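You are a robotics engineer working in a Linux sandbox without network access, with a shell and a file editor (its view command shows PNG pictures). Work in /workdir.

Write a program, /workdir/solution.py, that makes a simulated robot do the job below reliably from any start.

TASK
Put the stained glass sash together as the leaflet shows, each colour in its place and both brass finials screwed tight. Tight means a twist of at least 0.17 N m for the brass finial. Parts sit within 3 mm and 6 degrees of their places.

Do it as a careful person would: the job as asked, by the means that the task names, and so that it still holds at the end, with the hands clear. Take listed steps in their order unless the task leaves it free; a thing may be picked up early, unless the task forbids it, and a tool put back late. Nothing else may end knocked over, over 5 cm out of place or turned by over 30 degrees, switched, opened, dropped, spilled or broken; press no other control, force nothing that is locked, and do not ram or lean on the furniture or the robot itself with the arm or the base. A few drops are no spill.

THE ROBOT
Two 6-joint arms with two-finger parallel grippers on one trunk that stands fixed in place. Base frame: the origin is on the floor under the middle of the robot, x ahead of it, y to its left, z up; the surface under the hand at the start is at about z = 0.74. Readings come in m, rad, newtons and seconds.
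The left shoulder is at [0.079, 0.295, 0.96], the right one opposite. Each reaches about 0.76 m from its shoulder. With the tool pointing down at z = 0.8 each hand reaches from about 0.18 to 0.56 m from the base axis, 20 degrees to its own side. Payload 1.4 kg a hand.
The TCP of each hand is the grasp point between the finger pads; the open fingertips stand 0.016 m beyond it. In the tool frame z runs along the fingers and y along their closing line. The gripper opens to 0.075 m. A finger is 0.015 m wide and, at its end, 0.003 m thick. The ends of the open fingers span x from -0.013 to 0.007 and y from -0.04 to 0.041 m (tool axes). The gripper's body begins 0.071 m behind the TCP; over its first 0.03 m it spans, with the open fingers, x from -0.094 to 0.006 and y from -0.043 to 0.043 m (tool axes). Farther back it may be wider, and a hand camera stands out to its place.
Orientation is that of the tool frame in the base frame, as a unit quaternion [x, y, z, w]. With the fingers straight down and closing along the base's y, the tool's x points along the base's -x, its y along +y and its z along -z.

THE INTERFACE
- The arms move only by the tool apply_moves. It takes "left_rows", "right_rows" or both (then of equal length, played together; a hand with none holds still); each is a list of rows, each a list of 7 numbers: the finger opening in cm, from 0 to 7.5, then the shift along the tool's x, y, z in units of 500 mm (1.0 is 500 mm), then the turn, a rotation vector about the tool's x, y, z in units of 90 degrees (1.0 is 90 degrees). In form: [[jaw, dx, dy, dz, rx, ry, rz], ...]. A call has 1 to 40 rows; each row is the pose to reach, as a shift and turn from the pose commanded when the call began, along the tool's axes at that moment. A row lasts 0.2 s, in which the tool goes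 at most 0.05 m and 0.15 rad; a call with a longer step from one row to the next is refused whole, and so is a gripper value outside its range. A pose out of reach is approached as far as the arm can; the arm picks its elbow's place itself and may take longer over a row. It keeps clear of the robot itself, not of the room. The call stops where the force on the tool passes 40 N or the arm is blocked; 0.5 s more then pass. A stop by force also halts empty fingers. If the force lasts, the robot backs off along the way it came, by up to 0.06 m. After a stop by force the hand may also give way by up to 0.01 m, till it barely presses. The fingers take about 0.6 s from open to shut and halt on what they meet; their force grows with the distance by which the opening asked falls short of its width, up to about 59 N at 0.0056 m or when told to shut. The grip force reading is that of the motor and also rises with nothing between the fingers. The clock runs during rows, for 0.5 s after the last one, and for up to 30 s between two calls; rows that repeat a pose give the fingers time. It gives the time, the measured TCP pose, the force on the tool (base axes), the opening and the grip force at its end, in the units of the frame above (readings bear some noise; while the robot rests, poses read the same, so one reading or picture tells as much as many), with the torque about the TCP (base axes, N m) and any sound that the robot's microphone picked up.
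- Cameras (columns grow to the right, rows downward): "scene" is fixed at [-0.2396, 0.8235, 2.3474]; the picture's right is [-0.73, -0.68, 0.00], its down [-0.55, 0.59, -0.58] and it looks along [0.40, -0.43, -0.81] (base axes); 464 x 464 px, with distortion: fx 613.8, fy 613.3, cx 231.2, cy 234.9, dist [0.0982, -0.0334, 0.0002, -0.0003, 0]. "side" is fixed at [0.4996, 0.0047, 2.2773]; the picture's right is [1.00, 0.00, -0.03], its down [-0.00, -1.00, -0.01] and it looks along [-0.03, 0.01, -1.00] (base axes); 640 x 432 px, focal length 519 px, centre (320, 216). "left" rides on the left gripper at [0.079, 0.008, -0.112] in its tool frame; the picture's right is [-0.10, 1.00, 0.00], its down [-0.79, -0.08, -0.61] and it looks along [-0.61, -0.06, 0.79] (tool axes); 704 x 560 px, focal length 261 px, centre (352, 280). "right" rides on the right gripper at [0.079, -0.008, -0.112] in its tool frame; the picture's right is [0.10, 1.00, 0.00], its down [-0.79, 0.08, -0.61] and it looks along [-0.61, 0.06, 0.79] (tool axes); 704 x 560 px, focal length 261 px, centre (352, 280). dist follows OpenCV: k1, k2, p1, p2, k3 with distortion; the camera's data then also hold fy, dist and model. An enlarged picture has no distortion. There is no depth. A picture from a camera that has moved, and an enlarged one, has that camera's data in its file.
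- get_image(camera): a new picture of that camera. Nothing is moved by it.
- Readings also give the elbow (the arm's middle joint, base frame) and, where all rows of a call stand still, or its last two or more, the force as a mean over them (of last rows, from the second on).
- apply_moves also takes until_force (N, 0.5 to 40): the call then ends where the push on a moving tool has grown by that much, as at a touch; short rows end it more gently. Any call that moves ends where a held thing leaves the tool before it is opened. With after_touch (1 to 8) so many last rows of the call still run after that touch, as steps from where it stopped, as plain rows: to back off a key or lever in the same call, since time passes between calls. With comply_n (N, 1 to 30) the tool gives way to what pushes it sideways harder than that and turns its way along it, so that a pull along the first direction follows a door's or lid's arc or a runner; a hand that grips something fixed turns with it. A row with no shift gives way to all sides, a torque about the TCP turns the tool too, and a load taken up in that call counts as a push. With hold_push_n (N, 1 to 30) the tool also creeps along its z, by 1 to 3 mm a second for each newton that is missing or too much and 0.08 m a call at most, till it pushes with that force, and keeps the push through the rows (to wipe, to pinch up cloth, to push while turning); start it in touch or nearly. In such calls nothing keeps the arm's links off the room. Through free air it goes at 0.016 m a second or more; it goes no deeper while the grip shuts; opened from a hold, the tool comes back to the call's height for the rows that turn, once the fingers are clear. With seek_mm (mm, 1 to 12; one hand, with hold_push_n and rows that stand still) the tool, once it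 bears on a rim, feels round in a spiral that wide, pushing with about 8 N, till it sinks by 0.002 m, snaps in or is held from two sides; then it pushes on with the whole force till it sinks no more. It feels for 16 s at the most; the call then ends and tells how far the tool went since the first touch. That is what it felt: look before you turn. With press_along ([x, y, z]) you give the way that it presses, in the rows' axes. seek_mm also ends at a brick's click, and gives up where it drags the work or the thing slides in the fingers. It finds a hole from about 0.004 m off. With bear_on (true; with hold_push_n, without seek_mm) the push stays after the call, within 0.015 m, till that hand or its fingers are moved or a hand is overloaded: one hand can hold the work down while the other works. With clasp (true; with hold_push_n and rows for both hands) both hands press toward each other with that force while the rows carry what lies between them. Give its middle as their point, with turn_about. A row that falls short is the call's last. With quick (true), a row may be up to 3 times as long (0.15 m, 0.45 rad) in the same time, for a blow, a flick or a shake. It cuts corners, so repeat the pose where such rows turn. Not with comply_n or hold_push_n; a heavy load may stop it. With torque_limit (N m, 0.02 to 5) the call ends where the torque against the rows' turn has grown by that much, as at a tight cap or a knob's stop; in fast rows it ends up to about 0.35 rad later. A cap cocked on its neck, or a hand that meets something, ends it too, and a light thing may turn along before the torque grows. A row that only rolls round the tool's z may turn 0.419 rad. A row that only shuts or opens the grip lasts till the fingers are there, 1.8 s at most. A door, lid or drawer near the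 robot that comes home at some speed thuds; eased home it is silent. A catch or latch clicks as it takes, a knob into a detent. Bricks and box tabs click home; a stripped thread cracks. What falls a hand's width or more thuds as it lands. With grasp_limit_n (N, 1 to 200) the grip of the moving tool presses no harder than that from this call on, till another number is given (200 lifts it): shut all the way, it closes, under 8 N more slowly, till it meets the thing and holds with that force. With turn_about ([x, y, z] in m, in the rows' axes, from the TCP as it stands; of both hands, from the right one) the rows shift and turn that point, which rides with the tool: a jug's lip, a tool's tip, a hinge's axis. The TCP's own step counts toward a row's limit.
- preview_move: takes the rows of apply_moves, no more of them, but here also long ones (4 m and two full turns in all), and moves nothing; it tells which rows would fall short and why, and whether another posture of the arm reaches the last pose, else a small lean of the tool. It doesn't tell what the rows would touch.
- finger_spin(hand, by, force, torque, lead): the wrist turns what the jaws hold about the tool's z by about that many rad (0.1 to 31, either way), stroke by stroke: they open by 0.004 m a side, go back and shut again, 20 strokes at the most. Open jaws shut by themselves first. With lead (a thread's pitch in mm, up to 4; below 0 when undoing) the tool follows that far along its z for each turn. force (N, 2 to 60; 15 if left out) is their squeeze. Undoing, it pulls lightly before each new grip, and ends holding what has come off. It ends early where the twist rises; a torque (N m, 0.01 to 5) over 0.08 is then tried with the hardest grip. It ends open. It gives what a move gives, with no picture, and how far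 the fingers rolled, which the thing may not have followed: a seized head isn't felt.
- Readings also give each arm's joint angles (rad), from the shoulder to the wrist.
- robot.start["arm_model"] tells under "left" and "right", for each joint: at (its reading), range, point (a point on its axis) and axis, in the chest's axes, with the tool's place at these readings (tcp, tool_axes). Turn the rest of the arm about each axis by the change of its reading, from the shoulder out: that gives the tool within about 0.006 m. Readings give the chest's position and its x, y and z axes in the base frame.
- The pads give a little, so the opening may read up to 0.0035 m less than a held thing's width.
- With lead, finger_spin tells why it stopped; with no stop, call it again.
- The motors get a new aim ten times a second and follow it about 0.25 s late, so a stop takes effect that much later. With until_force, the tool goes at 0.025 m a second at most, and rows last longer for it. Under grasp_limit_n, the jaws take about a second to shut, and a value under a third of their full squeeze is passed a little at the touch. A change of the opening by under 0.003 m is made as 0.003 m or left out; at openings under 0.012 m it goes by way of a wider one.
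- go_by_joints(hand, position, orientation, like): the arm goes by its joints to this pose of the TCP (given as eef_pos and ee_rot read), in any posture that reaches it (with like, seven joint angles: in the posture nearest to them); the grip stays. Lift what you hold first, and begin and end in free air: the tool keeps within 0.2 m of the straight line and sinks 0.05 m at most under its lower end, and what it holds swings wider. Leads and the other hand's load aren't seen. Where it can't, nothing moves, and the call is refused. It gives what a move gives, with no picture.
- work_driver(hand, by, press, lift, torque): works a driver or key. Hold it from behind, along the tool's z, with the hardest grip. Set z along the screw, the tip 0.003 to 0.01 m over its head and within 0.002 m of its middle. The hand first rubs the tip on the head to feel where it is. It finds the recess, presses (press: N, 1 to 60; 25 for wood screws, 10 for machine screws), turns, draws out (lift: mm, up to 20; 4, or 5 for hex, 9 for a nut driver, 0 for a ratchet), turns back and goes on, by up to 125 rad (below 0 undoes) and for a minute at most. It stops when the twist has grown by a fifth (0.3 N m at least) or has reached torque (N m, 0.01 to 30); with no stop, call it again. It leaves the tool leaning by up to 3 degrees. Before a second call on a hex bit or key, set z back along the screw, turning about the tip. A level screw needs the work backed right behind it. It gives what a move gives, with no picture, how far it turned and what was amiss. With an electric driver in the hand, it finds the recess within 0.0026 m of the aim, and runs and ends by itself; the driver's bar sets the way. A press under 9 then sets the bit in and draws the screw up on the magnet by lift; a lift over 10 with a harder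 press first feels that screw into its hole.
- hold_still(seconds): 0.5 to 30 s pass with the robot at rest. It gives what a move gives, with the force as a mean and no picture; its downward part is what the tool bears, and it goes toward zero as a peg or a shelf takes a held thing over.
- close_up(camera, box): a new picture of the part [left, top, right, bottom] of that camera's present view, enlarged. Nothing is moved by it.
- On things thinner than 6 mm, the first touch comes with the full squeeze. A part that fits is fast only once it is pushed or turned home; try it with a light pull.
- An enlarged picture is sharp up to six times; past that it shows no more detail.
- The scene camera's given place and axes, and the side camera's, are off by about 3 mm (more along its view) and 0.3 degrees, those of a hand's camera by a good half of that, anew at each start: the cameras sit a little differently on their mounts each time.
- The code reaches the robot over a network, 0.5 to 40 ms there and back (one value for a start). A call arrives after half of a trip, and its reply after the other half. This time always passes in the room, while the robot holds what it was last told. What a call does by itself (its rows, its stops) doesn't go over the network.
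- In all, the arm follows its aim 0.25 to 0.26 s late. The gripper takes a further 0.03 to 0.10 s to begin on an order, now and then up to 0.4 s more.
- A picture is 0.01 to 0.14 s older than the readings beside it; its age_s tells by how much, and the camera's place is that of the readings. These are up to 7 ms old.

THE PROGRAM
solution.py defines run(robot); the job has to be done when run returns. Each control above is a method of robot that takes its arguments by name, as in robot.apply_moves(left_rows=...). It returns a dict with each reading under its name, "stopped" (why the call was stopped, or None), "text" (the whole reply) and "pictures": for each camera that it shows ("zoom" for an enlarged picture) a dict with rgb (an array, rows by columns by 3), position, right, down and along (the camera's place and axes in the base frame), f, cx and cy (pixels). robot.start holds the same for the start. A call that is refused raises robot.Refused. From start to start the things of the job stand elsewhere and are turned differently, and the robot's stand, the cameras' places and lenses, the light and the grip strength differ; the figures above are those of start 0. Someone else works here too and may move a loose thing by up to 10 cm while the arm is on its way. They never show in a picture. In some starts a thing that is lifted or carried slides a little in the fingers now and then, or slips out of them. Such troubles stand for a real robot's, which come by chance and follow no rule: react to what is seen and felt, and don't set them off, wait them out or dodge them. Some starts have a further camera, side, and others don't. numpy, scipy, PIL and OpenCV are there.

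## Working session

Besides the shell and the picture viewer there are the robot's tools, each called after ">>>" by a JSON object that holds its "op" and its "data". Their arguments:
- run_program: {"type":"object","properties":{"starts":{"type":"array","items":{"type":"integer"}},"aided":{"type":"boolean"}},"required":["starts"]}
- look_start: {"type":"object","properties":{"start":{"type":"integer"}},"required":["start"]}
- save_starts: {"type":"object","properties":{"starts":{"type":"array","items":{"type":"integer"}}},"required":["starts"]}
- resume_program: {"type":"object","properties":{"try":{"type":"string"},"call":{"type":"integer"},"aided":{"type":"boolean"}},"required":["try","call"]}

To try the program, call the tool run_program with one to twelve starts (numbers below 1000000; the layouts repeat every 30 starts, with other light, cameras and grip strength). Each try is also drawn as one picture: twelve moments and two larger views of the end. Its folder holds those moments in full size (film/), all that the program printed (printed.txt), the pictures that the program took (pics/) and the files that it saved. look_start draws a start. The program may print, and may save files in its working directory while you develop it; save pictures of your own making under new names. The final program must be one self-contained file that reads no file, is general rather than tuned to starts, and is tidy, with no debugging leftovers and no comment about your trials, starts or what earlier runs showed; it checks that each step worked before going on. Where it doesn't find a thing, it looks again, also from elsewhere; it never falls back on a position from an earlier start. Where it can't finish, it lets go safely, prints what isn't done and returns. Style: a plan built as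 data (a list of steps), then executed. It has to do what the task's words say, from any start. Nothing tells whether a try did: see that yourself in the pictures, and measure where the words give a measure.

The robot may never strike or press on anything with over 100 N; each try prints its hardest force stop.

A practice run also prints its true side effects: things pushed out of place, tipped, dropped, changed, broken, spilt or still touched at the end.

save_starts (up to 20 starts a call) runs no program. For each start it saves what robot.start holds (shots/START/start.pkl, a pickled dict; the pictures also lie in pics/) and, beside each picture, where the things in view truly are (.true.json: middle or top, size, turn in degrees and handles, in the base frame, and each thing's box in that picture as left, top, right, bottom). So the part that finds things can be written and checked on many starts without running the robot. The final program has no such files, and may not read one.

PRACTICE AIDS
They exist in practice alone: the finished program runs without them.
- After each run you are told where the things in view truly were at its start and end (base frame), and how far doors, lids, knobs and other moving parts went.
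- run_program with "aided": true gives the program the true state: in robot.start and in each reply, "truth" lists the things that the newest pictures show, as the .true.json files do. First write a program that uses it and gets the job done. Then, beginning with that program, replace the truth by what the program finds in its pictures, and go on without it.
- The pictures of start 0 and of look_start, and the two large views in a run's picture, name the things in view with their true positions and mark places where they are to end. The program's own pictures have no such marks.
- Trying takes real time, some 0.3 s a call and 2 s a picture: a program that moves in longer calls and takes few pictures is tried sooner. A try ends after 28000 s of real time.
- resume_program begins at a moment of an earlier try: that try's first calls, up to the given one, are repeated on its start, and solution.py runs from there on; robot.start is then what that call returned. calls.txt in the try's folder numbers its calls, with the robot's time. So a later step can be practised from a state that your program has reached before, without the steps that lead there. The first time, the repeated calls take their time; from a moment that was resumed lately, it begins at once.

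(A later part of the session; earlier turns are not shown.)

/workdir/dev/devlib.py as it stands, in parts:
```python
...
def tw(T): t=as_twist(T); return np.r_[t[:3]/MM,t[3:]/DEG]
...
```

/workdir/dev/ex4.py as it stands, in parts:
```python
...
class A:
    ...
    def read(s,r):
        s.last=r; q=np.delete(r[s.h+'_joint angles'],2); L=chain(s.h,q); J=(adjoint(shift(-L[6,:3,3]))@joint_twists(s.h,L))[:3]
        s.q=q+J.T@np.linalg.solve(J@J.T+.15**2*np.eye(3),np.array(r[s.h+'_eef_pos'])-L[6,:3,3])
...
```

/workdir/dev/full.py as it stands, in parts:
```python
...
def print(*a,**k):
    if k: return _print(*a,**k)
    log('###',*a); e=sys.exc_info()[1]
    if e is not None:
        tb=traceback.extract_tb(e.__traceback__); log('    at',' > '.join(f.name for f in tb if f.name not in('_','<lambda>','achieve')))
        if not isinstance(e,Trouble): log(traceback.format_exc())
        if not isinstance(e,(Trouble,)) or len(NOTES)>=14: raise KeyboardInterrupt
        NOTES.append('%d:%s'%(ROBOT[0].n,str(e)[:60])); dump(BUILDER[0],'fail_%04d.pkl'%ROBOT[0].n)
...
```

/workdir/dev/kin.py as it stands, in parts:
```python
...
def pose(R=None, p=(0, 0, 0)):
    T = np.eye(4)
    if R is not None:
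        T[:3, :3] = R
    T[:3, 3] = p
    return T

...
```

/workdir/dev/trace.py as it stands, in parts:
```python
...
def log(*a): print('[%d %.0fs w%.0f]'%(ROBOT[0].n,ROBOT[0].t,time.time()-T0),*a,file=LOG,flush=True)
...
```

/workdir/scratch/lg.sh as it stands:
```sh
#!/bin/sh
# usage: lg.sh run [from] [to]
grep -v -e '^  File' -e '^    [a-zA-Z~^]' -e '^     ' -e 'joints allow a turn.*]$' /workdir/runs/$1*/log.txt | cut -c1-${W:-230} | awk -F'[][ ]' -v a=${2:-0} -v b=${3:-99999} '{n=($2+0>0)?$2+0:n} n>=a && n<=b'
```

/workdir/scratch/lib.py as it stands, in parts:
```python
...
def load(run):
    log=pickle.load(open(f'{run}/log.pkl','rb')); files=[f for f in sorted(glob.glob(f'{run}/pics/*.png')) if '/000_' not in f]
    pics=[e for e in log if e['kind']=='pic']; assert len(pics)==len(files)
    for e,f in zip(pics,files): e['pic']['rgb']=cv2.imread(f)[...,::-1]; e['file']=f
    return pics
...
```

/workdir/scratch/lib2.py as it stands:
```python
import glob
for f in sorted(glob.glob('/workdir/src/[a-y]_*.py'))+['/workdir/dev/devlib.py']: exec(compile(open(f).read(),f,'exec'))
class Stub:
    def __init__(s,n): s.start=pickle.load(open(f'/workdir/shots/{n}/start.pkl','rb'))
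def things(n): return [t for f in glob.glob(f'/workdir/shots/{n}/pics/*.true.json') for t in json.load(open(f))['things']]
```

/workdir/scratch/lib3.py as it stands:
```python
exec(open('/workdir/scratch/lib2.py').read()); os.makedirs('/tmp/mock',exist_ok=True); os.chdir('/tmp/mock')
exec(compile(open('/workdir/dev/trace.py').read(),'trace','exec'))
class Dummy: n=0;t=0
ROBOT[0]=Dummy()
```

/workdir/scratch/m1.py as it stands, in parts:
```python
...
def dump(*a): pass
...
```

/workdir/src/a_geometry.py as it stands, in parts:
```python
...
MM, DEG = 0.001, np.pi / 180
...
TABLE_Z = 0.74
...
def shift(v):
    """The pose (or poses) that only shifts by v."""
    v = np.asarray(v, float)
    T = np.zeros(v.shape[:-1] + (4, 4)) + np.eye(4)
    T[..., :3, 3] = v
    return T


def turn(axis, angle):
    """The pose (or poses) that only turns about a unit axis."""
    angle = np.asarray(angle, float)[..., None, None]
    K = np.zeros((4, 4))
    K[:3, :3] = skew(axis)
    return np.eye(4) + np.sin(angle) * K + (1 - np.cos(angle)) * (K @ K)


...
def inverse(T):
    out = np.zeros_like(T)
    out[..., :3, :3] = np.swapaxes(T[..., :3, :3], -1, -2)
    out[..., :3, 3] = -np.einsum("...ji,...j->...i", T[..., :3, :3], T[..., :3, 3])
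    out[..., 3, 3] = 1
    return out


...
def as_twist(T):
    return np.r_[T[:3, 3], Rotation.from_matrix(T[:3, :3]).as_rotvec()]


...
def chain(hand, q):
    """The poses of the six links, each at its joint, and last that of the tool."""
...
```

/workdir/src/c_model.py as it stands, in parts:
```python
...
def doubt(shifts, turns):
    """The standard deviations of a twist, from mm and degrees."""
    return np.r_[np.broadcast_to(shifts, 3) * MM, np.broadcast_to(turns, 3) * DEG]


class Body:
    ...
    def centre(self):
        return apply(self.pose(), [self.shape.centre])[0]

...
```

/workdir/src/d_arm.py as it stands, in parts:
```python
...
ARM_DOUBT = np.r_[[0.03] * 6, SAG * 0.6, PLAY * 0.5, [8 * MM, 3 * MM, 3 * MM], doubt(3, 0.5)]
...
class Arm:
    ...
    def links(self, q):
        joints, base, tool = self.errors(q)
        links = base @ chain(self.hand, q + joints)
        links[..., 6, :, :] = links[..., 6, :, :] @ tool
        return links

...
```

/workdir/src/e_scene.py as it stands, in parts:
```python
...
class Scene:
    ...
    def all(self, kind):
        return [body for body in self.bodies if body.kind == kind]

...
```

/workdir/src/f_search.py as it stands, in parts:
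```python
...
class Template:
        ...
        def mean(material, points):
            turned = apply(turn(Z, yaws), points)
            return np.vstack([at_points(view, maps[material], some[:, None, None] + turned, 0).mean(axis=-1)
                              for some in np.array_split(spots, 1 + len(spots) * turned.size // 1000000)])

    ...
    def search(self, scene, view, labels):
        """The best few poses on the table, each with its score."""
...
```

```bash
cd /workdir && W=210 sh scratch/lg.sh 023_start90 0 58 | grep -v settle; cat > scratch/c1.py <<'EOF'
exec(open('/workdir/scratch/lib3.py').read())
np.set_printoptions(precision=1)
for f in sys.argv[1:]:
    W=load('/workdir/runs/'+f); F=W.scene.filter; sd=np.sqrt(np.diag(F.covariance)); print(f)
    for a in W.arms:
        m,s=F.mean[a.places],sd[a.places]
        print(' ',a.hand,'off',m[:6]*1000,'±',s[:6]*1000,'base',m[18:21]*1000,'tool',m[21:24]*1000,m[24:]/DEG,'\n      sag',m[6:12]*1000,'play',m[12:18]*1000,'cam',F.mean[a.camera.places][:3]*1000,F.mean[a.camera.places][3:]/DEG,'q',np.round(a.q,2).tolist())
EOF
python scratch/c1.py 023_start90/state_0058.pkl 023_start90/fail_0108.pkl 023_start90/fail_0228.pkl 023_start95/$(ls runs/023_start95 | grep state | tail -1) 023_start117/$(ls runs/023_start117 | grep state | tail -1)
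```

```text
[0 0s w0] TASK 0 find the parts
[3 3s w4]  overview left hand 0.00 ['frame', 'rack', 'rack', 'block', 'head rail', 'cross bar', 'cross bar', 'cross bar', 'finial', 'finial']
[4 3s w15]   prove frame True [48.  1.] 59
[5 3s w56]   prove rack True [63. 28.] 63/62/64/62
[6 3s w96]   prove rack True [ 50. -25.] 54/59/62/64
[11 3s w149]   prove head rail True [35. -9.] 66
[12 3s w155]   prove cross bar True [45. 11.] 57
[13 3s w162]   prove cross bar True [38. 34.] 54
[18 3s w178]   prove finial True [62. -5.] 45
[19 3s w181]   prove finial True [38. 18.] 43
[22 37s w188]  overview right hand 0.57 ['block', 'cross bar']
[25 37s w210]   prove cross bar True [62.  7.] 54
[27 44s w214]  overview left hand 0.56 ['block']
[32 52s w236]  overview right hand 0.57 ['block']
[38 61s w270]  overview left hand 0.56 ['block']
[44 68s w294]  overview right hand 0.58 ['block']
[46 73s w306]  overview left hand 0.53 ['block']
[52 80s w331]  overview right hand 0.54 ['block']
[54 85s w339]  overview left hand 0.58 ['block']
[57 95s w354]  overview right hand 0.57 ['block']
[58 95s w365]   prove block True [38. 48.] 43/66/67
[58 95s w365] TASK 1 bring the frame and the parts in reach
[58 95s w382] site (36,-5,90) bad 0 2s croR heaR finL racL fraL
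[58 95s w382] CARRY cross bar to (40,-34,-221)
[58 95s w382] take cross bar right hand grasp [  27.   -0.   21. -169.    0.   62.]  at [62.7  6.7 74.7]
023_start90/state_0058.pkl
  left off [ 42.7  -2.2  -4.  -65.2  78.2  85.7] ± [13.6  9.  16.7 13.1  4.4  9.2] base [-2.1  1.6  0.3] tool [ 6.4 -1.1 -1. ] [1.7 0.5 0.5] 
      sag [  0.   -0.6  -0.4 -13.8   5.    0. ] play [ 0.1  0.   0.   0.   0.2 -0. ] cam [-0.3 -0.8 -0.9] [ 0.1 -0.3 -0.1] q [-0.6, -0.1, 1.31, 1.44, 1.59, 0.0]
  right off [-11.6 -10.5  -5.   -6.1 -10.6  39.6] ± [13.9  9.4 17.  13.5  6.8 10.5] base [ 0.3 -1.7  0.6] tool [-0.4  0.6 -0.2] [ 0.1 -0.2  0.2] 
      sag [ 0.  -0.5 -0.1 -0.   0.  -0. ] play [-0.2  0.   0.   0.  -0.1  0. ] cam [0.1 0.1 0. ] [-0. -0.  0.] q [0.9, 0.4, 1.05, 1.49, 1.56, -0.5]
023_start90/fail_0108.pkl
  left off [ 39.5   2.3 -15.2 -53.   61.   90.9] ± [ 5.5  7.1 10.3  8.1  2.5  8.6] base [-1.5  0.4 -1.1] tool [ 9.1 -0.9 -1.3] [0.8 0.6 0.6] 
      sag [  0.   -0.7  -0.9 -18.    5.9   0. ] play [0.2 0.  0.  0.  0.6 0. ] cam [-1.2 -1.3 -1.1] [ 0.1 -0.3  0.1] q [-0.16, 1.2, 0.6, 1.43, 1.51, 1.52]
  right off [-5.9 -5.4 -5.8 -8.7 -8.2 40. ] ± [5.1 5.9 6.3 5.2 3.5 9.1] base [-0.7 -3.2  0.6] tool [ 1.5 -0.2 -1. ] [ 0.  -0.2  0.2] 
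      sag [ 0.  -0.9 -0.3 -2.9  0.   0. ] play [-0.1  0.   0.   0.   0.1  0.1] cam [ 0.1 -0.2 -0.4] [-0.  -0.1  0. ] q [-0.47, 0.61, 1.78, 0.76, 1.59, -0.98]
023_start90/fail_0228.pkl
  left off [ 38.7  15.1  -8.2 -50.7  51.5 104.6] ± [3.4 4.8 6.9 4.4 1.5 7.8] base [-0.7  1.4  1.4] tool [10.   1.8 -1.6] [0.1 0.6 1.5] 
      sag [  0.   -2.   -2.2 -30.8   8.7  -0. ] play [ 0.4  0.   0.   0.  -0.3  0.2] cam [-1.2 -1.  -1.4] [ 0.1 -0.3  0.2] q [0.72, 0.47, 1.54, 0.86, 1.19, -0.85]
  right off [ -9.1   0.1 -10.5  -6.5  -7.2  39.1] ± [3.4 4.  5.2 4.1 2.3 9. ] base [-0.9 -1.1 -0.9] tool [ 1.4  0.6 -2.4] [ 0.1 -0.3  0.2] 
      sag [ 0.  -1.3 -0.3 -2.5 -0.9  0. ] play [ 0.2  0.   0.   0.  -0.1  0.1] cam [ 0.1 -0.1 -0.5] [-0.  -0.1  0. ] q [1.88, -0.55, 2.34, 1.42, 2.62, 1.61]
023_start95/state_0853.pkl
  left off [  5.2   1.1 -15.2 -19.5  16.1  23. ] ± [2.6 2.5 4.3 2.8 0.8 8.1] base [-4.4 -1.3 -0. ] tool [-0.7  0.5 -0.5] [ 0.  -0.   0.9] 
      sag [ 0.  -1.4  0.7 -9.4  6.   0. ] play [-0.4  0.   0.   0.  -0.6 -0.4] cam [ 0.2 -1.   0.7] [ 0.  -0.1  0.1] q [-0.6, -0.11, 1.3, 1.45, 1.58, 0.0]
  right off [  3.5   1.7 -11.3   2.8  38.9 -32.8] ± [2.8 2.5 4.2 3.  1.  8.6] base [ 0.9  4.2 -1.3] tool [ 0.3  0.9 -1.9] [ 0.  -0.  -0.1] 
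      sag [ 0.  -1.5  0.8 -2.6 -5.8  0. ] play [-0.3  0.   0.   0.  -0.3  0.5] cam [-1.2 -0.4 -1. ] [0.  0.1 0. ] q [-0.59, -0.09, 1.29, 1.46, 1.59, 0.01]
023_start117/state_0928.pkl
  left off [  6.3  -3.4   6.3 -22.5  19.3  37.5] ± [3.2 2.7 4.5 3.  0.9 8.4] base [-11.1  -3.2   4.2] tool [ 2.7 -0.  -0. ] [0.1 0.3 0.8] 
      sag [ 0.  -1.3  1.5 -3.8 12.9  0. ] play [-0.6  0.   0.   0.  -0.2  0.3] cam [0.8 0.2 1.1] [ 0.1 -0.2 -0.1] q [-0.6, -0.09, 1.28, 1.46, 1.59, -0.01]
  right off [ -4.    1.   -4.9  18.1  22.3 -75.2] ± [3.2 2.5 4.3 3.  1.2 8.6] base [-9.   3.5 -0.2] tool [-0.3 -0.1 -0.5] [-0.1  0.1 -0.4] 
      sag [ 0.  -1.4 -0.  -0.2 -4.4  0. ] play [-0.7  0.   0.   0.  -0.3 -0. ] cam [-0.3 -0.6  0.1] [ 0.  -0.   0.1] q [-0.59, -0.11, 1.3, 1.46, 1.59, 0.02]
```

```bash
cd /workdir && cat > scratch/c2.py <<'EOF'
exec(open('/workdir/scratch/lib3.py').read())
np.set_printoptions(precision=1)
R='/workdir/runs/023_start90/'
rack0=(.629,.299,-81.2); rack1=(.518,.282,-67); blk=(.374,.458,-82); fr=(.357,-.05,-90)
data=[]
for f,kind,tr in [('fail_0108','rack',rack0),('fail_0112','rack',rack0),('fail_0116','rack',rack0),('state_0151','rack',rack1),('fail_0153','block',blk),('fail_0157','block',blk),('fail_0161','block',blk),('state_0216','frame',fr)]:
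    W=load(R+f+'.pkl'); a=W.arms[0]; b=min(W.scene.all(kind),key=lambda b:np.linalg.norm(b.centre()[:2]-tr[:2]))
    T=shift([*tr[:2],TABLE_Z])@turn(Z,tr[2]*DEG)
    if (T[:3,0]@b.pose()[:3,0])<0: T=T@turn(Z,np.pi)
    true=T@inverse(b.pose())@a.pose(); read=chain('left',a.q)[6]
    print(f,'q',np.round(a.q,2).tolist(),'est-true',(a.pose()-true)[:3,3]*1000,'true-read',(true-read)[:3,3]*1000,'rot',tw(true@inverse(read))[3:],'in tool',tw(inverse(read)@true))
    data.append((a.q,true))
pickle.dump(data,open('/tmp/c2.pkl','wb'))
EOF
python scratch/c2.py
```

```text
fail_0108 q [-0.16, 1.2, 0.6, 1.43, 1.51, 1.52] est-true [ 20.1 -22.4  -0. ] true-read [-0.3  3.2 -5.1] rot [ 2.7 -2.   2.5] in tool [-3.5 -0.5  4.8  2.4 -2.3 -2.5]
fail_0112 q [-0.08, 1.22, 0.38, 1.36, 1.55, 1.6] est-true [  9.3 -23.6  -0. ] true-read [ 9.4  6.8 14. ] rot [ 2.1 -4.7  3.3] in tool [ -5.4 -12.4 -12.2   5.   -2.1  -2.8]
fail_0116 q [-0.0, 1.18, 0.51, 1.32, 1.74, 1.67] est-true [ 17.6 -26.   -0. ] true-read [-0.6  5.8 -0.7] rot [ 1.5 -2.7  3.1] in tool [-5.6  0.1  1.5  2.3 -1.7 -3.3]
state_0151 q [0.01, 0.6, 1.62, 0.99, 1.54, 1.94] est-true [ 19.5 -18.6  -0. ] true-read [ 0.1  6.8 -3.6] rot [ 2.6 -2.4  2.5] in tool [-6.3 -2.8  3.4  3.2 -1.4 -2.5]
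fail_0153 q [-0.44, 0.1, 1.92, 1.04, 1.95, 1.19] est-true [ 19.6 -11.   -0. ] true-read [-0.6  6.4  1.4] rot [ 3.3 -2.4  2.5] in tool [-6.5  0.1  1.1  1.5 -2.9 -3.5]
fail_0157 q [-0.5, 0.03, 2.08, 0.62, 1.38, -0.38] est-true [-1.8 -1.3 -0. ] true-read [0.7 0.2 2.2] rot [ 1.7 -1.2  3.1] in tool [-1.6  0.1 -1.7 -2.8 -1.4 -2.1]
fail_0161 q [-0.45, 0.17, 1.88, 1.0, 1.95, 1.2] est-true [ 18.4 -10.7  -0. ] true-read [-0.1  6.7  1.5] rot [ 3.5 -2.4  2.3] in tool [-6.8 -0.5  1.   1.6 -3.1 -3.3]
state_0216 q [0.81, 0.59, 1.2, 0.93, 1.12, -0.71] est-true [ 1.4 -0.4  0. ] true-read [-2.2 -7.7 -1.4] rot [ 0.6 -1.5  3.7] in tool [-5.6 -1.6  5.6 -3.3  0.6 -2.2]
```

```bash
cd /workdir && cat > scratch/c3.py <<'EOF'
exec(open('/workdir/scratch/lib3.py').read())
from scipy.optimize import least_squares
np.set_printoptions(precision=1)
data=pickle.load(open('/tmp/c2.pkl','rb'))
W=load('/workdir/runs/023_start90/fail_0108.pkl'); a=W.arms[0]; F=W.scene.filter; F.mean[a.drift]=0; a.slack*=0
for name,D in (('std',ARM_DOUBT),('wide tool',np.r_[ARM_DOUBT[:21],doubt(6,3)]),('wide base',np.r_[ARM_DOUBT[:18],[.03]*3,ARM_DOUBT[21:]])):
    def res(x,show=False):
        F.mean[a.places]=x*D; r=[as_twist(inverse(a.links(q)[6])@T) for q,T in data]
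        if show: print(np.array(r)/np.repeat([MM,DEG],3))
        return np.r_[(np.array(r)/doubt(1.5,.4)).ravel(),x]
    s=least_squares(res,np.zeros(len(D))); m=s.x*D
    print(name,'chi2',2*s.cost,'off',m[:6]*1000,'sag',m[6:12]*1000,'base',m[18:21]*1000,'tool',m[21:24]*1000,m[24:]/DEG); res(s.x,True)
EOF
python scratch/c3.py
```

```text
std chi2 178.34722790216026 off [  4.1 -14.    8.7 -43.   43.5  47.2] sag [ -0.   -1.7  -0.3 -10.6   1.5   0. ] base [-7.3 -3.8 -0.3] tool [-2.6 -1.5  1.7] [ 0.3  0.2 -0.2]
[[ 1.8  3.5  3.8 -0.2  0.1  0. ]
 [-1.  -7.7 -9.9  2.1  0.1 -0.2]
 [-1.2  5.8  3.8 -0.7  0.2 -0.2]
 [-1.6  0.7  2.1 -0.3 -0.2  0.1]
 [ 0.8 -0.5 -1.4 -0.1 -0.1  0.1]
 [-2.6 -1.3 -0.1 -0.  -0.2  0.2]
 [ 0.7 -1.  -1.  -0.1 -0.3  0.3]
 [ 2.5  0.2  3.2 -0.4  0.4 -0.5]]
wide tool chi2 174.9043576428451 off [  4.2 -15.7   8.6 -41.2  44.1  15. ] sag [  0.   -1.6  -0.3 -11.    1.7  -0. ] base [-7.1 -3.8 -0.3] tool [-2.7 -2.9  2.2] [ 0.4  0.2 -2.1]
[[ 1.8  3.4  3.8 -0.3  0.1  0. ]
 [-1.  -7.6 -9.9  2.1  0.1 -0.2]
 [-1.1  5.8  3.8 -0.7  0.2 -0.2]
 [-1.6  0.7  2.  -0.4 -0.2  0.1]
 [ 0.8 -0.6 -1.4 -0.1 -0.1  0.1]
 [-2.4 -1.1 -0.3 -0.1 -0.3  0.2]
 [ 0.8 -1.1 -1.1 -0.1 -0.3  0.3]
 [ 2.6  0.3  3.2 -0.4  0.4 -0.5]]
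wide base chi2 175.61403908495308 off [  2.5 -13.4   5.5 -40.2  43.5  45.9] sag [  0.   -1.7  -0.4 -10.7   1.4  -0. ] base [-7.6 -4.6 -1. ] tool [-2.6 -1.8  1.6] [ 0.3  0.2 -0.2]
[[ 1.9  3.4  3.7 -0.3  0.1  0. ]
 [-0.8 -7.9 -9.9  2.1  0.1 -0.2]
 [-1.1  5.7  3.8 -0.7  0.3 -0.2]
 [-1.9  1.   2.  -0.4 -0.2  0.1]
 [ 0.6 -0.6 -1.2 -0.1 -0.1  0.1]
 [-2.8 -0.9  0.  -0.  -0.2  0.2]
 [ 0.5 -1.1 -1.  -0.  -0.3  0.3]
 [ 2.9  0.1  3.  -0.4  0.4 -0.5]]
```

```bash
cd /workdir && W=210 sh scratch/lg.sh 023_start113 0 190 | grep -v settle | sed "s/'//g"; python scratch/c1.py 023_start113/fail_0097.pkl 023_start113/fail_0186.pkl; cat dev/ex10.py scratch/lib4.py
```

```text
[0 0s w0] TASK 0 find the parts
[3 3s w4]  overview left hand 0.00 [frame, rack, rack, block, head rail, cross bar, cross bar, cross bar, finial, finial]
[4 3s w16]   prove frame True [57. 39.] 59
[25 38s w188]  overview right hand 0.17 [rack, rack, block, head rail, cross bar, cross bar, cross bar, finial, finial]
[27 40s w190]  overview left hand 0.12 [rack, rack, block, head rail, cross bar, cross bar, cross bar, finial, finial]
[29 42s w193]  overview right hand 0.22 [rack, rack, block, head rail, cross bar, cross bar, cross bar, finial, finial]
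[31 45s w196]  overview left hand 0.13 [rack, rack, block, head rail, cross bar, cross bar, cross bar, finial, finial]
[33 47s w199]  overview right hand 0.15 [rack, rack, block, head rail, cross bar, cross bar, cross bar, finial, finial]
[35 50s w203]  overview left hand 0.06 [rack, rack, block, head rail, cross bar, cross bar, cross bar, finial, finial]
[37 52s w206]  overview right hand 0.11 [rack, rack, block, head rail, cross bar, cross bar, cross bar, finial, finial]
[39 56s w210]  overview left hand 0.00 [rack, rack, block, head rail, cross bar, cross bar, cross bar, finial, finial]
[57 88s w325]  overview right hand 0.15 [rack, rack, block, head rail, cross bar, cross bar, cross bar, finial, finial]
[59 90s w328]  overview left hand 0.11 [rack, rack, block, head rail, cross bar, cross bar, cross bar, finial, finial]
[61 95s w332]  overview right hand 0.00 [rack, rack, block, head rail, cross bar, cross bar, cross bar, finial, finial]
[68 95s w371]   prove cross bar True [ 63. -20.] 65
[74 110s w386]  overview left hand 0.06 [rack, rack, block, head rail, cross bar, cross bar, finial, finial]
[76 112s w389]  overview right hand 0.37 [rack, rack, block, head rail, cross bar, cross bar, finial, finial]
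[78 115s w392]  overview left hand 0.13 [rack, rack, block, head rail, cross bar, cross bar, finial, finial]
[80 117s w395]  overview right hand 0.59 [rack, rack, block, head rail, cross bar, cross bar, finial, finial]
[81 117s w407]   prove rack True [ 46. -30.] 66/67/72/72
[90 117s w453]   prove cross bar True [ 43. -17.] 59
[95 117s w464]   prove finial True [ 53. -20.] 51
[97 117s w468] ### Couldnt find the parts yet: not found: rack, block, head rail, cross bar, finial.
[97 117s w468]     at survey > look_round
[99 148s w471]  overview left hand 0.34 [rack, block, head rail, cross bar, finial]
[101 150s w474]  overview right hand 0.56 [rack, block, head rail, cross bar, finial]
[102 150s w495]   prove rack True [45. 22.] 54/60/62/60
[107 150s w543]   prove head rail True [ 31. -19.] 57
[117 185s w569]  overview left hand 0.15 [block, cross bar, finial]
[119 188s w574]  overview right hand 0.59 [block, cross bar, finial]
[124 188s w603]   prove cross bar True [37. 41.] 64
[127 200s w608]  overview left hand 0.58 [block, finial]
[132 200s w628]   prove finial True [71. 25.] 55
[134 209s w632]  overview right hand 0.64 [block]
[140 219s w654]  overview left hand 0.50 [block]
[146 229s w679]  overview right hand 0.59 [block]
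[152 240s w708]  overview left hand 0.23 [block]
[155 249s w716]  overview right hand 0.61 [block]
[161 258s w736]  overview left hand 0.62 [block]
[163 263s w742]  overview right hand 0.69 [block]
[168 269s w757]  overview left hand 0.57 [block]
[174 278s w773]  overview right hand 0.63 [block]
[180 287s w796]  overview left hand 0.15 [block]
[182 290s w798]  overview right hand 0.60 [block]
[186 290s w821] ### Couldnt find the parts yet: not found: block.
[186 290s w821]     at recover > look_round
[188 300s w825]  overview left hand 0.15 [block]
[190 302s w829]  overview right hand 0.57 [block]
023_start113/fail_0097.pkl
  left off [  1.6 -28.6 -46.7  13.   33.7 -11. ] ± [28.8 24.6 22.  25.2 13.7 28.2] base [-1.1 -0.1  2.6] tool [-0.6  0.  -2.5] [-0.2  0.1  0.1] 
      sag [ 0.  -0.1 -0.3  0.2 -0.   0. ] play [-0.  0.  0.  0.  0.  0.] cam [ 0.   0.4 -0.3] [-0.  0.  0.] q [-0.35, 0.05, 1.35, 1.5, 1.58, -0.2]
  right off [ -0.1 -29.4 -14.7 -35.2   9.1  -0.1] ± [26.5 17.5 20.3 16.7  9.9 22.3] base [-0.9  0.  -1. ] tool [0.7 0.2 0.9] [-0.  -0.1 -0. ] 
      sag [ 0.  -0.4 -0.1 -0.4  0.   0. ] play [-0.  0.  0.  0. -0.  0.] cam [ 0.1 -0.2  0.1] [-0.  0.  0.] q [-0.35, 0.05, 1.34, 1.5, 1.58, -0.2]
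023_start113/fail_0186.pkl
  left off [ -6.8 -16.2 -67.9  60.9  29.5 -32.9] ± [13.8 11.3 19.  14.1  5.5 10.1] base [ 3.2 -3.1 -0.8] tool [ 1.4 -1.9 -1.6] [ 0.2 -0.4  0.1] 
      sag [ 0.   5.5 -0.5 -3.3  0.2  0. ] play [0.7 0.  0.  0.  0.  0. ] cam [-0.4  0.  -0.4] [-0.1 -0.1  0. ] q [-0.35, 0.05, 1.36, 1.49, 1.58, -0.2]
  right off [ 10.4  -6.8 -27.9 -45.9  -1.2 -16. ] ± [13.5  7.9 16.3 13.2  4.4  9.5] base [-4.4  2.9 -0.3] tool [-0.2  0.3  1.4] [ 0.  -0.1 -0.3] 
      sag [ 0.  -0.8 -0.2 -0.6  0.   0. ] play [ 0.   0.   0.   0.  -0.2 -0. ] cam [ 0.  -0.1  0.2] [-0.  0. -0.] q [-0.35, 0.05, 1.35, 1.5, 1.58, -0.19]
POST=np.array([[.1,-.3,1.7,1.5,np.pi/2,0],[.6,0,1.45,1.5,np.pi/2,0],[-.1,.45,1.0,1.5,np.pi/2,-.5],[-.35,.05,1.35,1.5,np.pi/2,-.2]])
def pack(r):
    r=dict(r); r['pictures']={k:{**p,'rgb':cv2.imencode('.png',p['rgb'])[1].tobytes()} for k,p in r.get('pictures',{}).items() if k in('left','right','zoom')}; return r
def run(robot):
    W=Worker(robot); out=dict(start=pack(robot.start),views=[]); t=time.time()
    for k,q in enumerate(POST):
        for a in W.arms:
            if a.astray: a.resume()
            if k==1 and a.hand=='right': a.other.follow([POST[2]],.042)
            if not (k==2 and a.hand=='left'): a.follow([q],.042)
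            tiles=[pack(robot.close_up(camera=a.hand,box=[x,y,x+352,y+280])) for y in (0,280) for x in (0,352)] if k<3 else []
            out['views'].append(dict(k=k,hand=a.hand,q=[b.q for b in W.arms],slack=[b.slack for b in W.arms],whole=pack(robot.get_image(camera=a.hand)),tiles=tiles))
    out['wall']=(t,time.time()); pickle.dump(out,open('survey.pkl','wb'))
exec(open('/workdir/scratch/lib2.py').read())
def unpack(r):
    r=dict(r); r['pictures']={k:{**p,'rgb':cv2.imdecode(np.frombuffer(p['rgb'],np.uint8),1)} for k,p in r['pictures'].items()}; return r
class Replay:
    def __init__(s,n):
        d=pickle.load(open(glob.glob(f'/workdir/runs/*_start{n}/survey.pkl')[0],'rb')); s.start=unpack(d['start']); s.views=d['views']; s.pics=0
        s.things=[t for t in things(n%30)]
    def go(s,W,i):
        s.v=v=s.views[i]; s.mosaic=None
        for a,q,sl in zip(W.arms,v['q'],v['slack']):
            r={a.hand+'_joint angles':np.insert(q,2,0),a.hand+'_eef_pos':chain(a.hand,q)[6,:3,3],a.hand+'_grip_width':.075}; a.read(r); a.slack=sl
        return W.arms[v['hand']=='right']
    def get_image(s,camera): s.pics+=1; return unpack(s.v['whole'])
    def close_up(s,camera,box):
        s.pics+=1; p=unpack(s.v['whole'])['pictures'][camera]
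        if s.mosaic is None:
            T=[unpack(t)['pictures']['zoom']['rgb'] for t in s.v['tiles']]; s.mosaic=np.vstack([np.hstack(T[:2]),np.hstack(T[2:])]) if T else cv2.resize(p['rgb'],None,fx=2,fy=2,interpolation=2)
        k=min(2.5,704/(box[2]-box[0])); box=[np.clip((box[0]+box[2])/2-352/k,0,704-704/k),np.clip((box[1]+box[3])/2-280/k,0,560-560/k)]; im=cv2.warpAffine(s.mosaic,np.array([[2/k,0,2*box[0]+1/k-.5],[0,2/k,2*box[1]+1/k-.5]]),(704,560),flags=cv2.INTER_CUBIC|cv2.WARP_INVERSE_MAP)
        return dict(pictures=dict(zoom={**p,'rgb':im,'f':p['f']*k,'cx':(p['cx']-box[0])*k,'cy':(p['cy']-box[1])*k}))
STARTS=[32,33,36,38,39,41,43,46]
```

```bash
cd /workdir && cat scratch/mo.py; python scratch/mo.py /tmp/m.png 3 0.9 runs/023_start113/v0003.jpg runs/023_start113/v0025.jpg runs/023_start113/v0027.jpg runs/023_start90/v0003.jpg runs/023_start90/v0027.jpg runs/023_start90/v0046.jpg
```

```text
import sys,cv2,numpy as np
# usage: mo.py out cols scale files...
out,cols,sc=sys.argv[1],int(sys.argv[2]),float(sys.argv[3])
ims=[]
for f in sys.argv[4:]:
    rot=f.endswith(':r'); f=f[:-2] if rot else f
    im=cv2.imread(f)
    if rot: im=im[::-1,::-1].copy()
    im=cv2.resize(im,None,fx=sc,fy=sc,interpolation=cv2.INTER_AREA if sc<1 else cv2.INTER_CUBIC)
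    cv2.putText(im,f.split('/')[-1][:-4],(3,14),0,0.5,(0,255,255),1); ims.append(im)
H=max(i.shape[0] for i in ims);W=max(i.shape[1] for i in ims)
ims=[cv2.copyMakeBorder(i,0,H-i.shape[0],0,W-i.shape[1],0) for i in ims]
while len(ims)%cols: ims.append(ims[0]*0)
cv2.imwrite(out,np.vstack([np.hstack(ims[i:i+cols]) for i in range(0,len(ims),cols)]))
```

View /tmp/m.png

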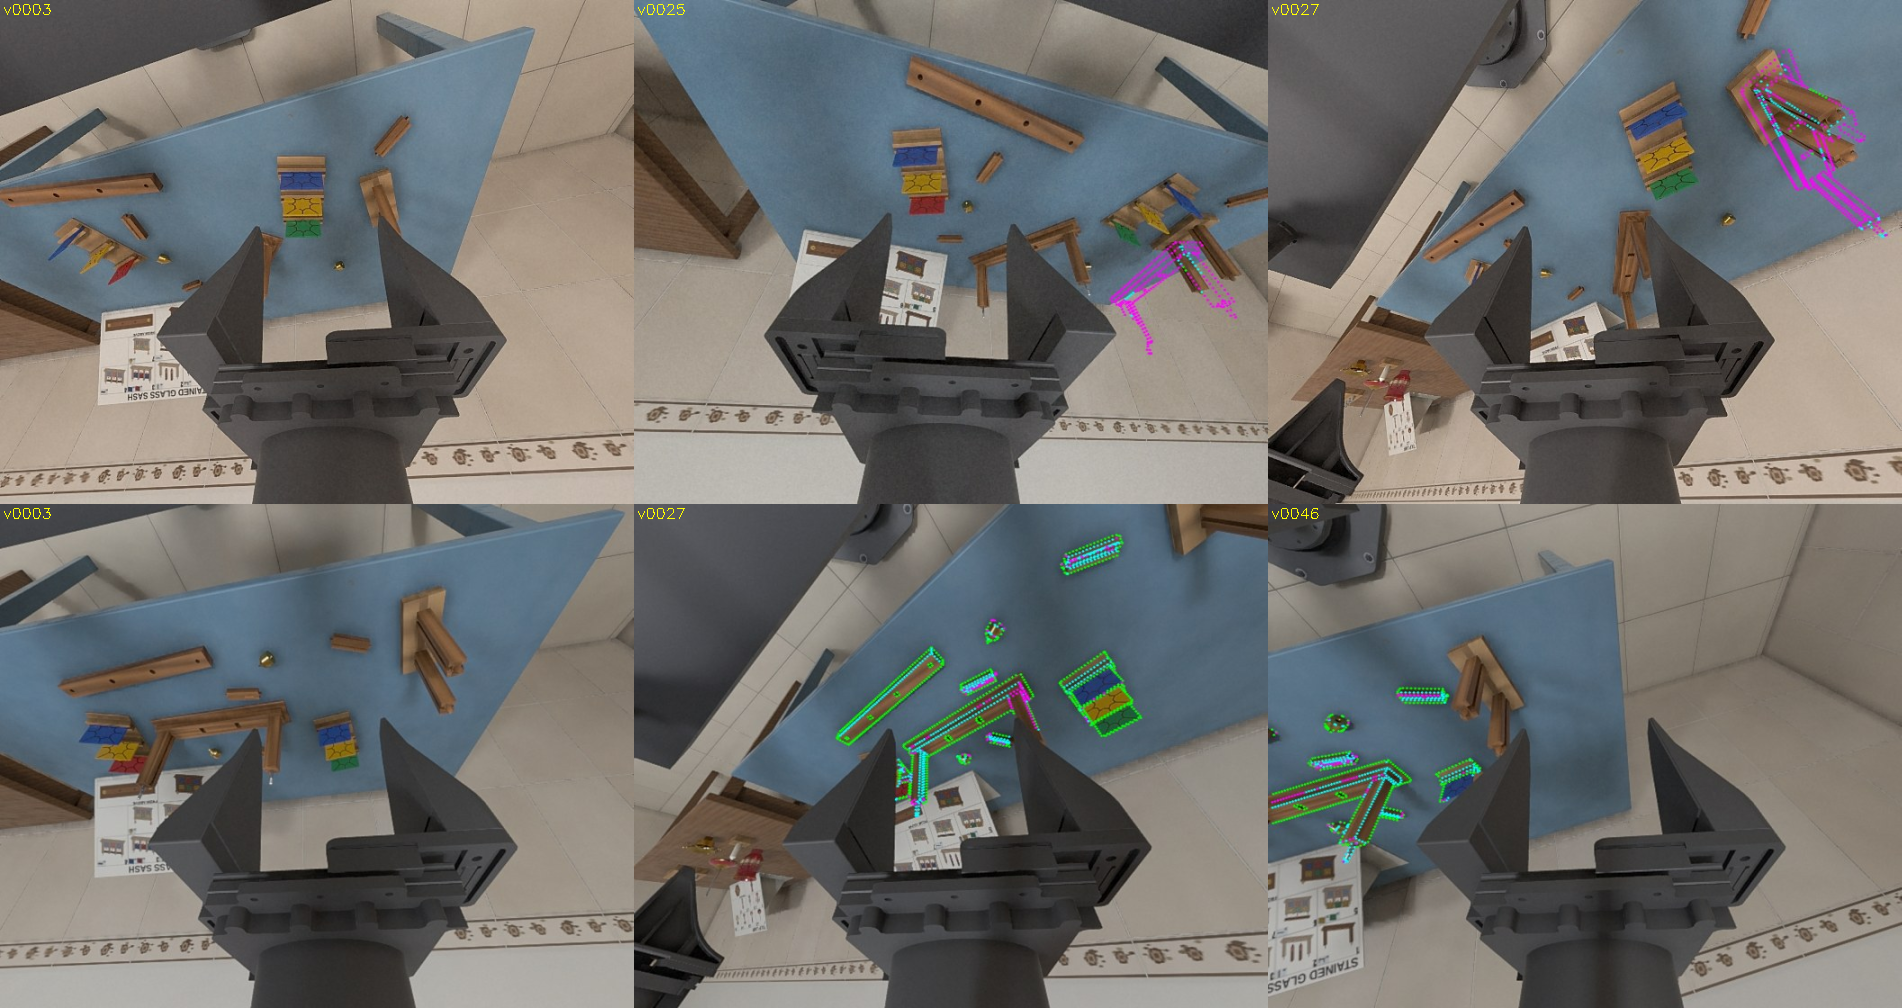

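```bash
cd /workdir && W=200 sh scratch/lg.sh 023_start101 150 200 | grep -v settle | sed "s/'//g"; python scratch/c1.py 023_start101/fail_0193.pkl; ls runs/023_start101 | grep '^o' | head; echo; W=200 sh scratch/lg.sh 023_start94 235 262 | grep -v settle | head -16
```

```text
[150 271s w589]   look r cross bar 0.54 d[ 6.7 -1.1 -0.  -0.  -0.   0.1]
[150 271s w589]   down at (50,-5,80)
[150 271s w591] site (38,0,90) bad 0 0s 
[150 271s w591] TASK 2 set in the upright at -43.7 mm
[150 271s w591] take upright left hand grasp [  0.   0. 115.   0. 165.   0.]  at [40.2 31.  82.8]
[152 278s w604]   look l upright 0.69 d[-0.1  0.1 -0.   0.1  0.1 -0. ]
[154 281s w607]   look l upright 0.61 d[-0.1 -0.1 -0.  -0.1  0.1 -0.1]
[156 283s w610]   width 23.4 force 55
[162 302s w647]   look lr upright 0.55 d[-1.1 -1.  -0.1 -0.5 -0.1  0.1]; frame 0.71 d[-0.  -0.3 -0.   0.  -0.   0. ]
[166 306s w656]   look lr upright 0.50 d[-0.2 -0.   0.2  0.   0.1 -0. ]; frame 0.65 d[0.  0.2 0.  0.  0.  0.1]
[174 313s w667]   enter True (1.2 -0.4 19.5) (-0.0 0.7 18.8) (-0.1 0.4 19.2) (-0.1 0.4 19.3) (0.4 -0.4 14.6) (-0.1 -0.1 11.7) (-0.2 -0.5 9.7) (-0.4 -0.7 7.4) [-0.2 -0.1  0.1]
[177 316s w672]   lower True G(-0.2 -0.8 1.8) G(-0.2 -0.8 1.8) P(-0.7 -1.3 -1.4) [-0.3 -0.1  0.1]
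[182 320s w679]   look lr upright 0.63 d[-0.4  0.  -0.1 -0.   0.   0. ]
[182 320s w679] TASK 3 set in the upright at 43.7 mm
[182 320s w679] take upright left hand grasp [  0.   0. 115.   0. 155.   0.]  at [33.3 31.9 82.8]
[184 333s w696]   look l upright 0.60 d[-0.1 -0.  -0.   0.   0.  -0. ]
[186 335s w698]   look l upright 0.57 d[-0.1 -0.   0.   0.   0.1 -0. ]
[188 338s w701]   width 23.4 force 54
[193 351s w741]   LOST lr upright 0.22/0.23/0.18 d[ 0. -0.  0.  0.  0.  0.]; frame 0.66/0.66/0.66 d[-0.  0.  0.  0.  0.  0.]
[193 351s w742] ### Couldnt set in the upright at 43.7 mm yet: the upright isnt where it was.
[193 351s w742]     at install > insert > locate
[199 372s w781]   LOST lr upright 0.14/0.15/0.18 d[ 0. -0.  0.  0.  0.  0.]; block 0.45/0.45/0.46 d[0. 0. 0. 0. 0. 0.]
[199 372s w782] ### Couldnt set in the upright at 43.7 mm yet: the upright isnt where it was.
[199 372s w782]     at recover > put_away > insert > locate
023_start101/fail_0193.pkl
  left off [-17.9 -19.3   1.3  50.4  -2.8   3.9] ± [3.7 5.5 6.4 4.  2.1 9. ] base [ 4.8 -0.3 -2.3] tool [-0.8  0.3  1.8] [0.  0.1 0. ] 
      sag [0.  0.3 0.5 4.3 1.6 0. ] play [-0.3  0.   0.   0.  -0.1  0. ] cam [ 0.6 -0.2  0.1] [0.  0.1 0.1] q [0.62, 0.38, 1.62, 0.78, 1.24, -0.92]
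  right off [ 12.6  -6.3   0.9 -10.3  -7.9 -27.7] ± [3.5 4.7 5.8 4.  2.3 9.1] base [-1.  -0.9  0.8] tool [0.8 0.9 0.2] [-0.  -0.1 -0.2] 
      sag [ 0.  -1.1 -0.8 -2.1 -3.5  0. ] play [-0.3  0.   0.   0.  -0.  -0. ] cam [ 0.2 -0.1 -0.1] [-0.  0. -0.] q [1.24, -0.82, 2.56, 0.51, 2.18, 0.91]
o0193_0.jpg
o0193_1.jpg
o0199_0.jpg
o0199_1.jpg
o0204_0.jpg
o0204_1.jpg
o0209_0.jpg
o0209_1.jpg
o0214_0.jpg
o0214_1.jpg

[237 417s w892]   enter False (-0.9 1.3 141.0) (-0.6 1.6 139.2) (-0.0 -0.3 140.7) (0.9 1.5 137.2) (0.9 1.4 137.0) (0.8 1.4 137.0) [ 0.2  0.1 -0.2]
[240 418s w897]   look lr blue pane 0.63 d[-0.2  0.1 -0.1  0.1  0.   0. ]; frame 0.66 d[-0.1 -0.   0.  -0.  -0.   0. ]
[245 423s w906]   enter False (0.5 -0.2 140.7) (0.5 -0.3 141.0) (0.5 -0.3 141.0) (0.5 -0.3 141.0) (0.5 0.7 136.7) (0.4 0.4 136.6) (0.5 0.3 136.4) [-0.2 -0.3  0.2]
[248 424s w910]   look lr blue pane 0.64 d[ 0.1  0.   0.1  0.  -0.  -0. ]; frame 0.66 d[-0.  0.  0. -0. -0. -0.]
[255 430s w922]   enter True (0.9 1.7 137.9) (-0.2 -1.6 138.6) (0.2 -0.7 139.0) (1.3 1.8 139.1) (0.4 -0.5 135.6) (0.7 0.3 132.4) (1.0 0.3 127.1) [-0.   0.1 -0.1]
[257 435s w929]   lower True G(1.2 -0.0 86.2) G(0.5 0.8 44.7) [0.1 0.1 0.1]
[262 438s w935]   look lr blue pane 0.73 d[-0.  -0.1 -0.3 -0.5  0.   0.2]
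[262 438s w935] TASK 5 set in the red pane at 0 mm
[262 438s w935] take red pane right hand grasp [-13.   0.  70.   0. 160.   0.]  at [ 51.9 -31.8  77.8]
[262 438s w938] ### Couldn't set in the red pane at 0 mm yet: the left hand finds no free way.
[262 438s w938]     at install > take > travel > travel > find_path
[262 438s w938] take red pane right hand grasp [-10.   0.  70.   0. 160.   0.]  at [ 51.9 -31.8  77.8]
[262 438s w942] ### Couldn't set in the red pane at 0 mm yet: the left hand finds no free way.
[262 438s w942]     at install > take > travel > travel > find_path
[262 438s w942] take red pane right hand grasp [-13.   0.  70.   0. 160.   0.]  at [ 51.9 -31.8  77.8]
[262 438s w945] ### Couldn't set in the red pane at 0 mm yet: the left hand finds no free way.
```

```bash
cd /workdir && python scratch/mo.py /tmp/m.png 2 1 runs/023_start101/o0193_0.jpg runs/023_start101/o0193_1.jpg runs/023_start90/o0228_0.jpg runs/023_start90/o0228_1.jpg
```

```text
(no output)
```

View /tmp/m.png

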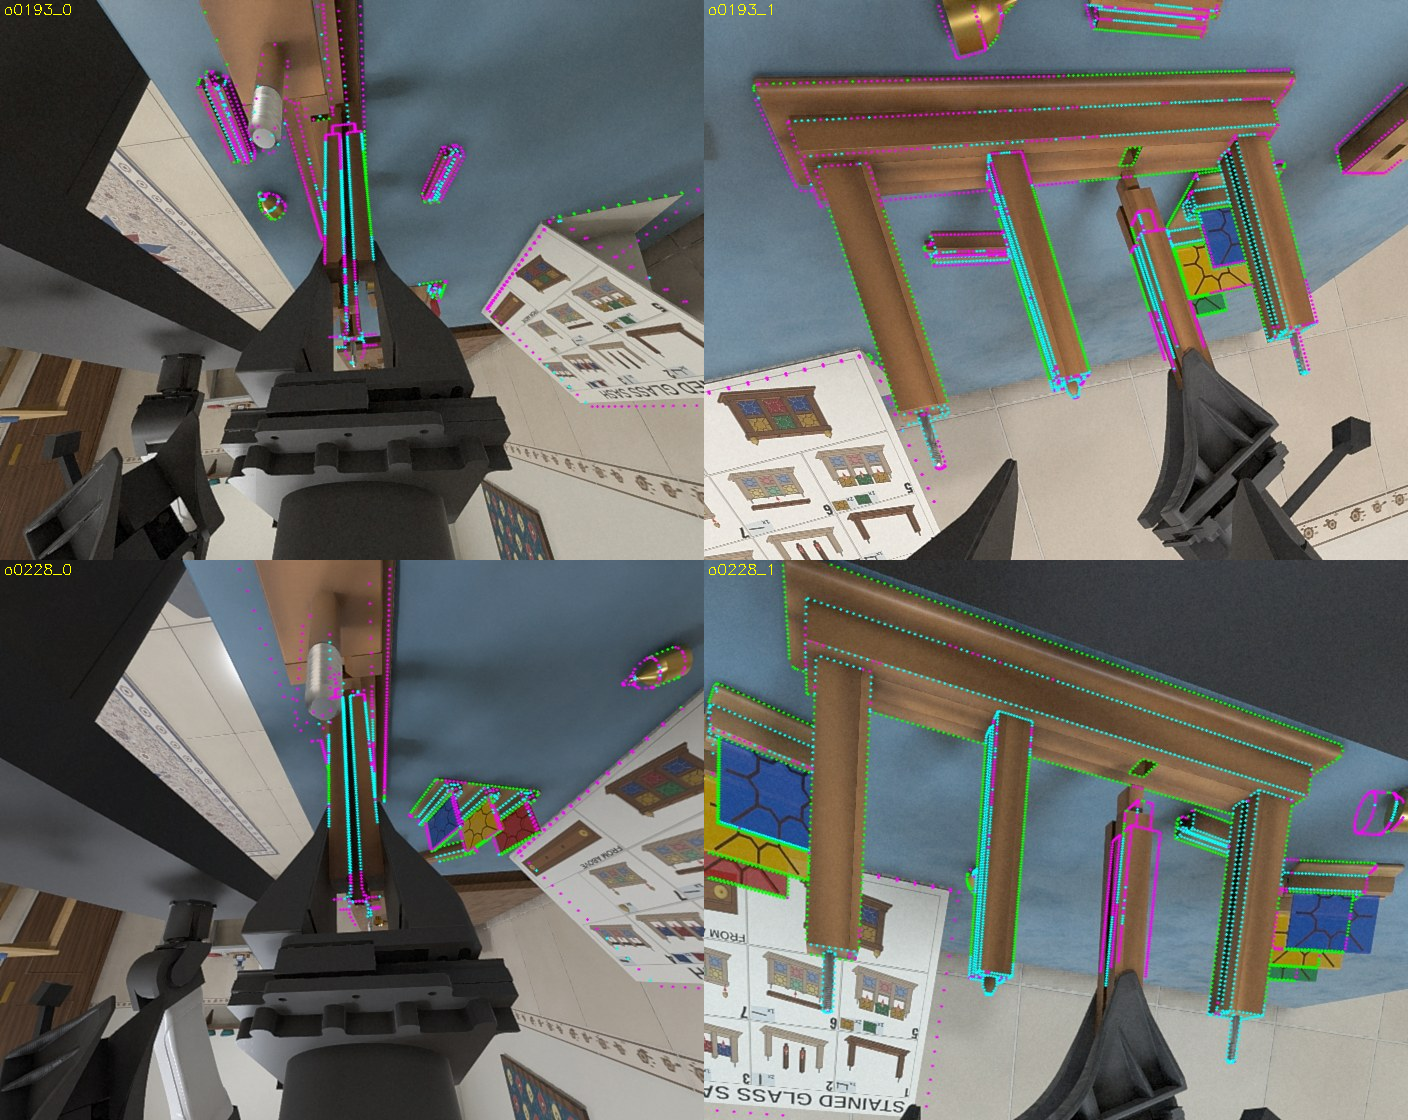

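```bash
cd /workdir && python - <<'EOF'
import glob,re
import numpy as np
for f in sorted(glob.glob('runs/02[13]_*/log.txt')):
    held=None
    for l in open(f):
        if ' take ' in l: name=l.split(' take ')[1].split(' hand')[0]; g=l.split('grasp')[1].split(']')[0]
        if '  width' in l: held=name; first=True
        if held and ' look ' in l:
            m=re.search(r'd\[([^\]]*)\]',l); d=np.array(m.group(1).split(),float)
            if np.abs(d[:3]).max()>3.5 or np.abs(d[3:]).max()>4: print(f[5:17],l.strip()[:110].split(';')[0],'first' if first else '',re.sub(' +',' ',g))
            first=False
        if 'down at' in l or 'TASK' in l or '###' in l: held=None
EOF
W=200 sh scratch/lg.sh 023_start110 420 474 | grep -v settle | sed "s/'//g" | head -40
```

```text
[421 654s w1180]   look r cross bar 0.65 d[-0.1  0.5  0.   0.   0.   0.3]
[423 655s w1181]   look r cross bar 0.62 d[ 0.  -0.2  0.   0.   0.  -0.1]
[426 658s w1184]   width 18.9 force 58
[429 668s w1198]    ! apply_moves heard: thud | stopped in row 13 (right hand): the held thing left the tool; the commanded pose is now the measured one
[429 668s w1198] ### Couldnt set in the cross bar at 0 mm yet: the right hand was stopped: stopped in row 13 (right hand): the held thing left the tool; the commanded pose is now the measured one.
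[429 668s w1198]     at install > insert > travel > follow > send
[435 677s w1207]   LOST lr cross bar 0.00/0.00/0.00 d[0. 0. 0. 0. 0. 0.]
[437 682s w1212]  overview left hand 0.63 [cross bar]
[441 682s w1219]   prove cross bar True [54. -7.] 66
[441 682s w1219] take cross bar left hand grasp [   9.   -0.   23. -178.    0.   23.]  at [42.  36.  74.7]
[443 689s w1222]   look l cross bar 0.64 d[-0.   0.3  0.  -0.   0.   0. ]
[445 691s w1224]   look l cross bar 0.64 d[ 0.2  0.1  0.  -0.   0.   0.1]
[450 695s w1227]   width 18.9 force 58
[455 710s w1249]   look lr cross bar 0.51 d[0.1 0.1 0.4 0.1 0.3 0. ]; frame 0.65 d[ 0.2  0.4 -0.   0.  -0.   0. ]
[460 714s w1255]   look lr cross bar 0.49 d[ 0.2 -0.1  0.1 -0.2 -0.1  0.1]; frame 0.68 d[-0.2  0.4  0.  -0.   0.   0. ]
[466 721s w1264]   enter True (3.0 -2.2 80.3) (1.7 0.2 78.0) (-0.0 0.4 78.5) (-0.0 0.4 78.5) (-0.1 0.9 75.6) (0.8 -0.0 71.2) (0.7 0.1 67.6) [-0.  -0.1 -0. ]
[468 725s w1268]   lower True G(-0.9 0.0 27.0) G(0.4 0.6 17.1) [ 0.3 -0.2 -0. ]
[473 728s w1274]   look lr cross bar 0.50 d[ 0.7  0.4  0.5 -0.1  0.1 -0. ]
[473 728s w1274] TASK 9 set in the cross bar at 87.4 mm
[473 728s w1274] site (37,-0,90) bad 1 0s 
[473 728s w1275] site (37,-0,90) bad 1 1s fraL
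[473 728s w1276] site (35,-3,90) bad 1 1s finR fraR
[473 728s w1276] site (35,-5,90) bad 1 1s finL~ fraR
[473 728s w1277] site (34,-0,-260) bad 1 1s fraR
[473 728s w1278] site (38,-4,90) bad 1 1s fraL
[473 728s w1279] site (38,-1,90) bad 1 1s fraL
[473 728s w1280] site (34,2,-260) bad 1 1s fraR
[473 728s w1280] site (37,-0,90) bad 1 0s 
[473 728s w1281] site (37,-0,90) bad 1 1s fraL
[473 728s w1282] site (35,-3,90) bad 1 1s finL~ fraR
[473 728s w1283] site (35,-5,90) bad 1 1s finL~ fraR
[473 728s w1283] site (34,-0,-260) bad 1 1s fraR
[473 728s w1284] site (38,-4,90) bad 1 1s fraL
[473 728s w1285] site (38,-1,90) bad 1 1s fraL
[473 728s w1286] site (34,2,-260) bad 1 1s fraR
[473 728s w1286] site (37,-0,90) bad 1 0s 
[473 728s w1287] site (37,-0,90) bad 1 1s fraL
[473 728s w1288] site (35,-3,90) bad 1 1s finR fraR
[473 728s w1289] site (35,-5,90) bad 1 1s finL~ fraR
[473 728s w1290] site (34,-0,-260) bad 1 1s fraRTraceback (most recent call last):
  File "<stdin>", line 6, in <module>
IndexError: list index out of range
```

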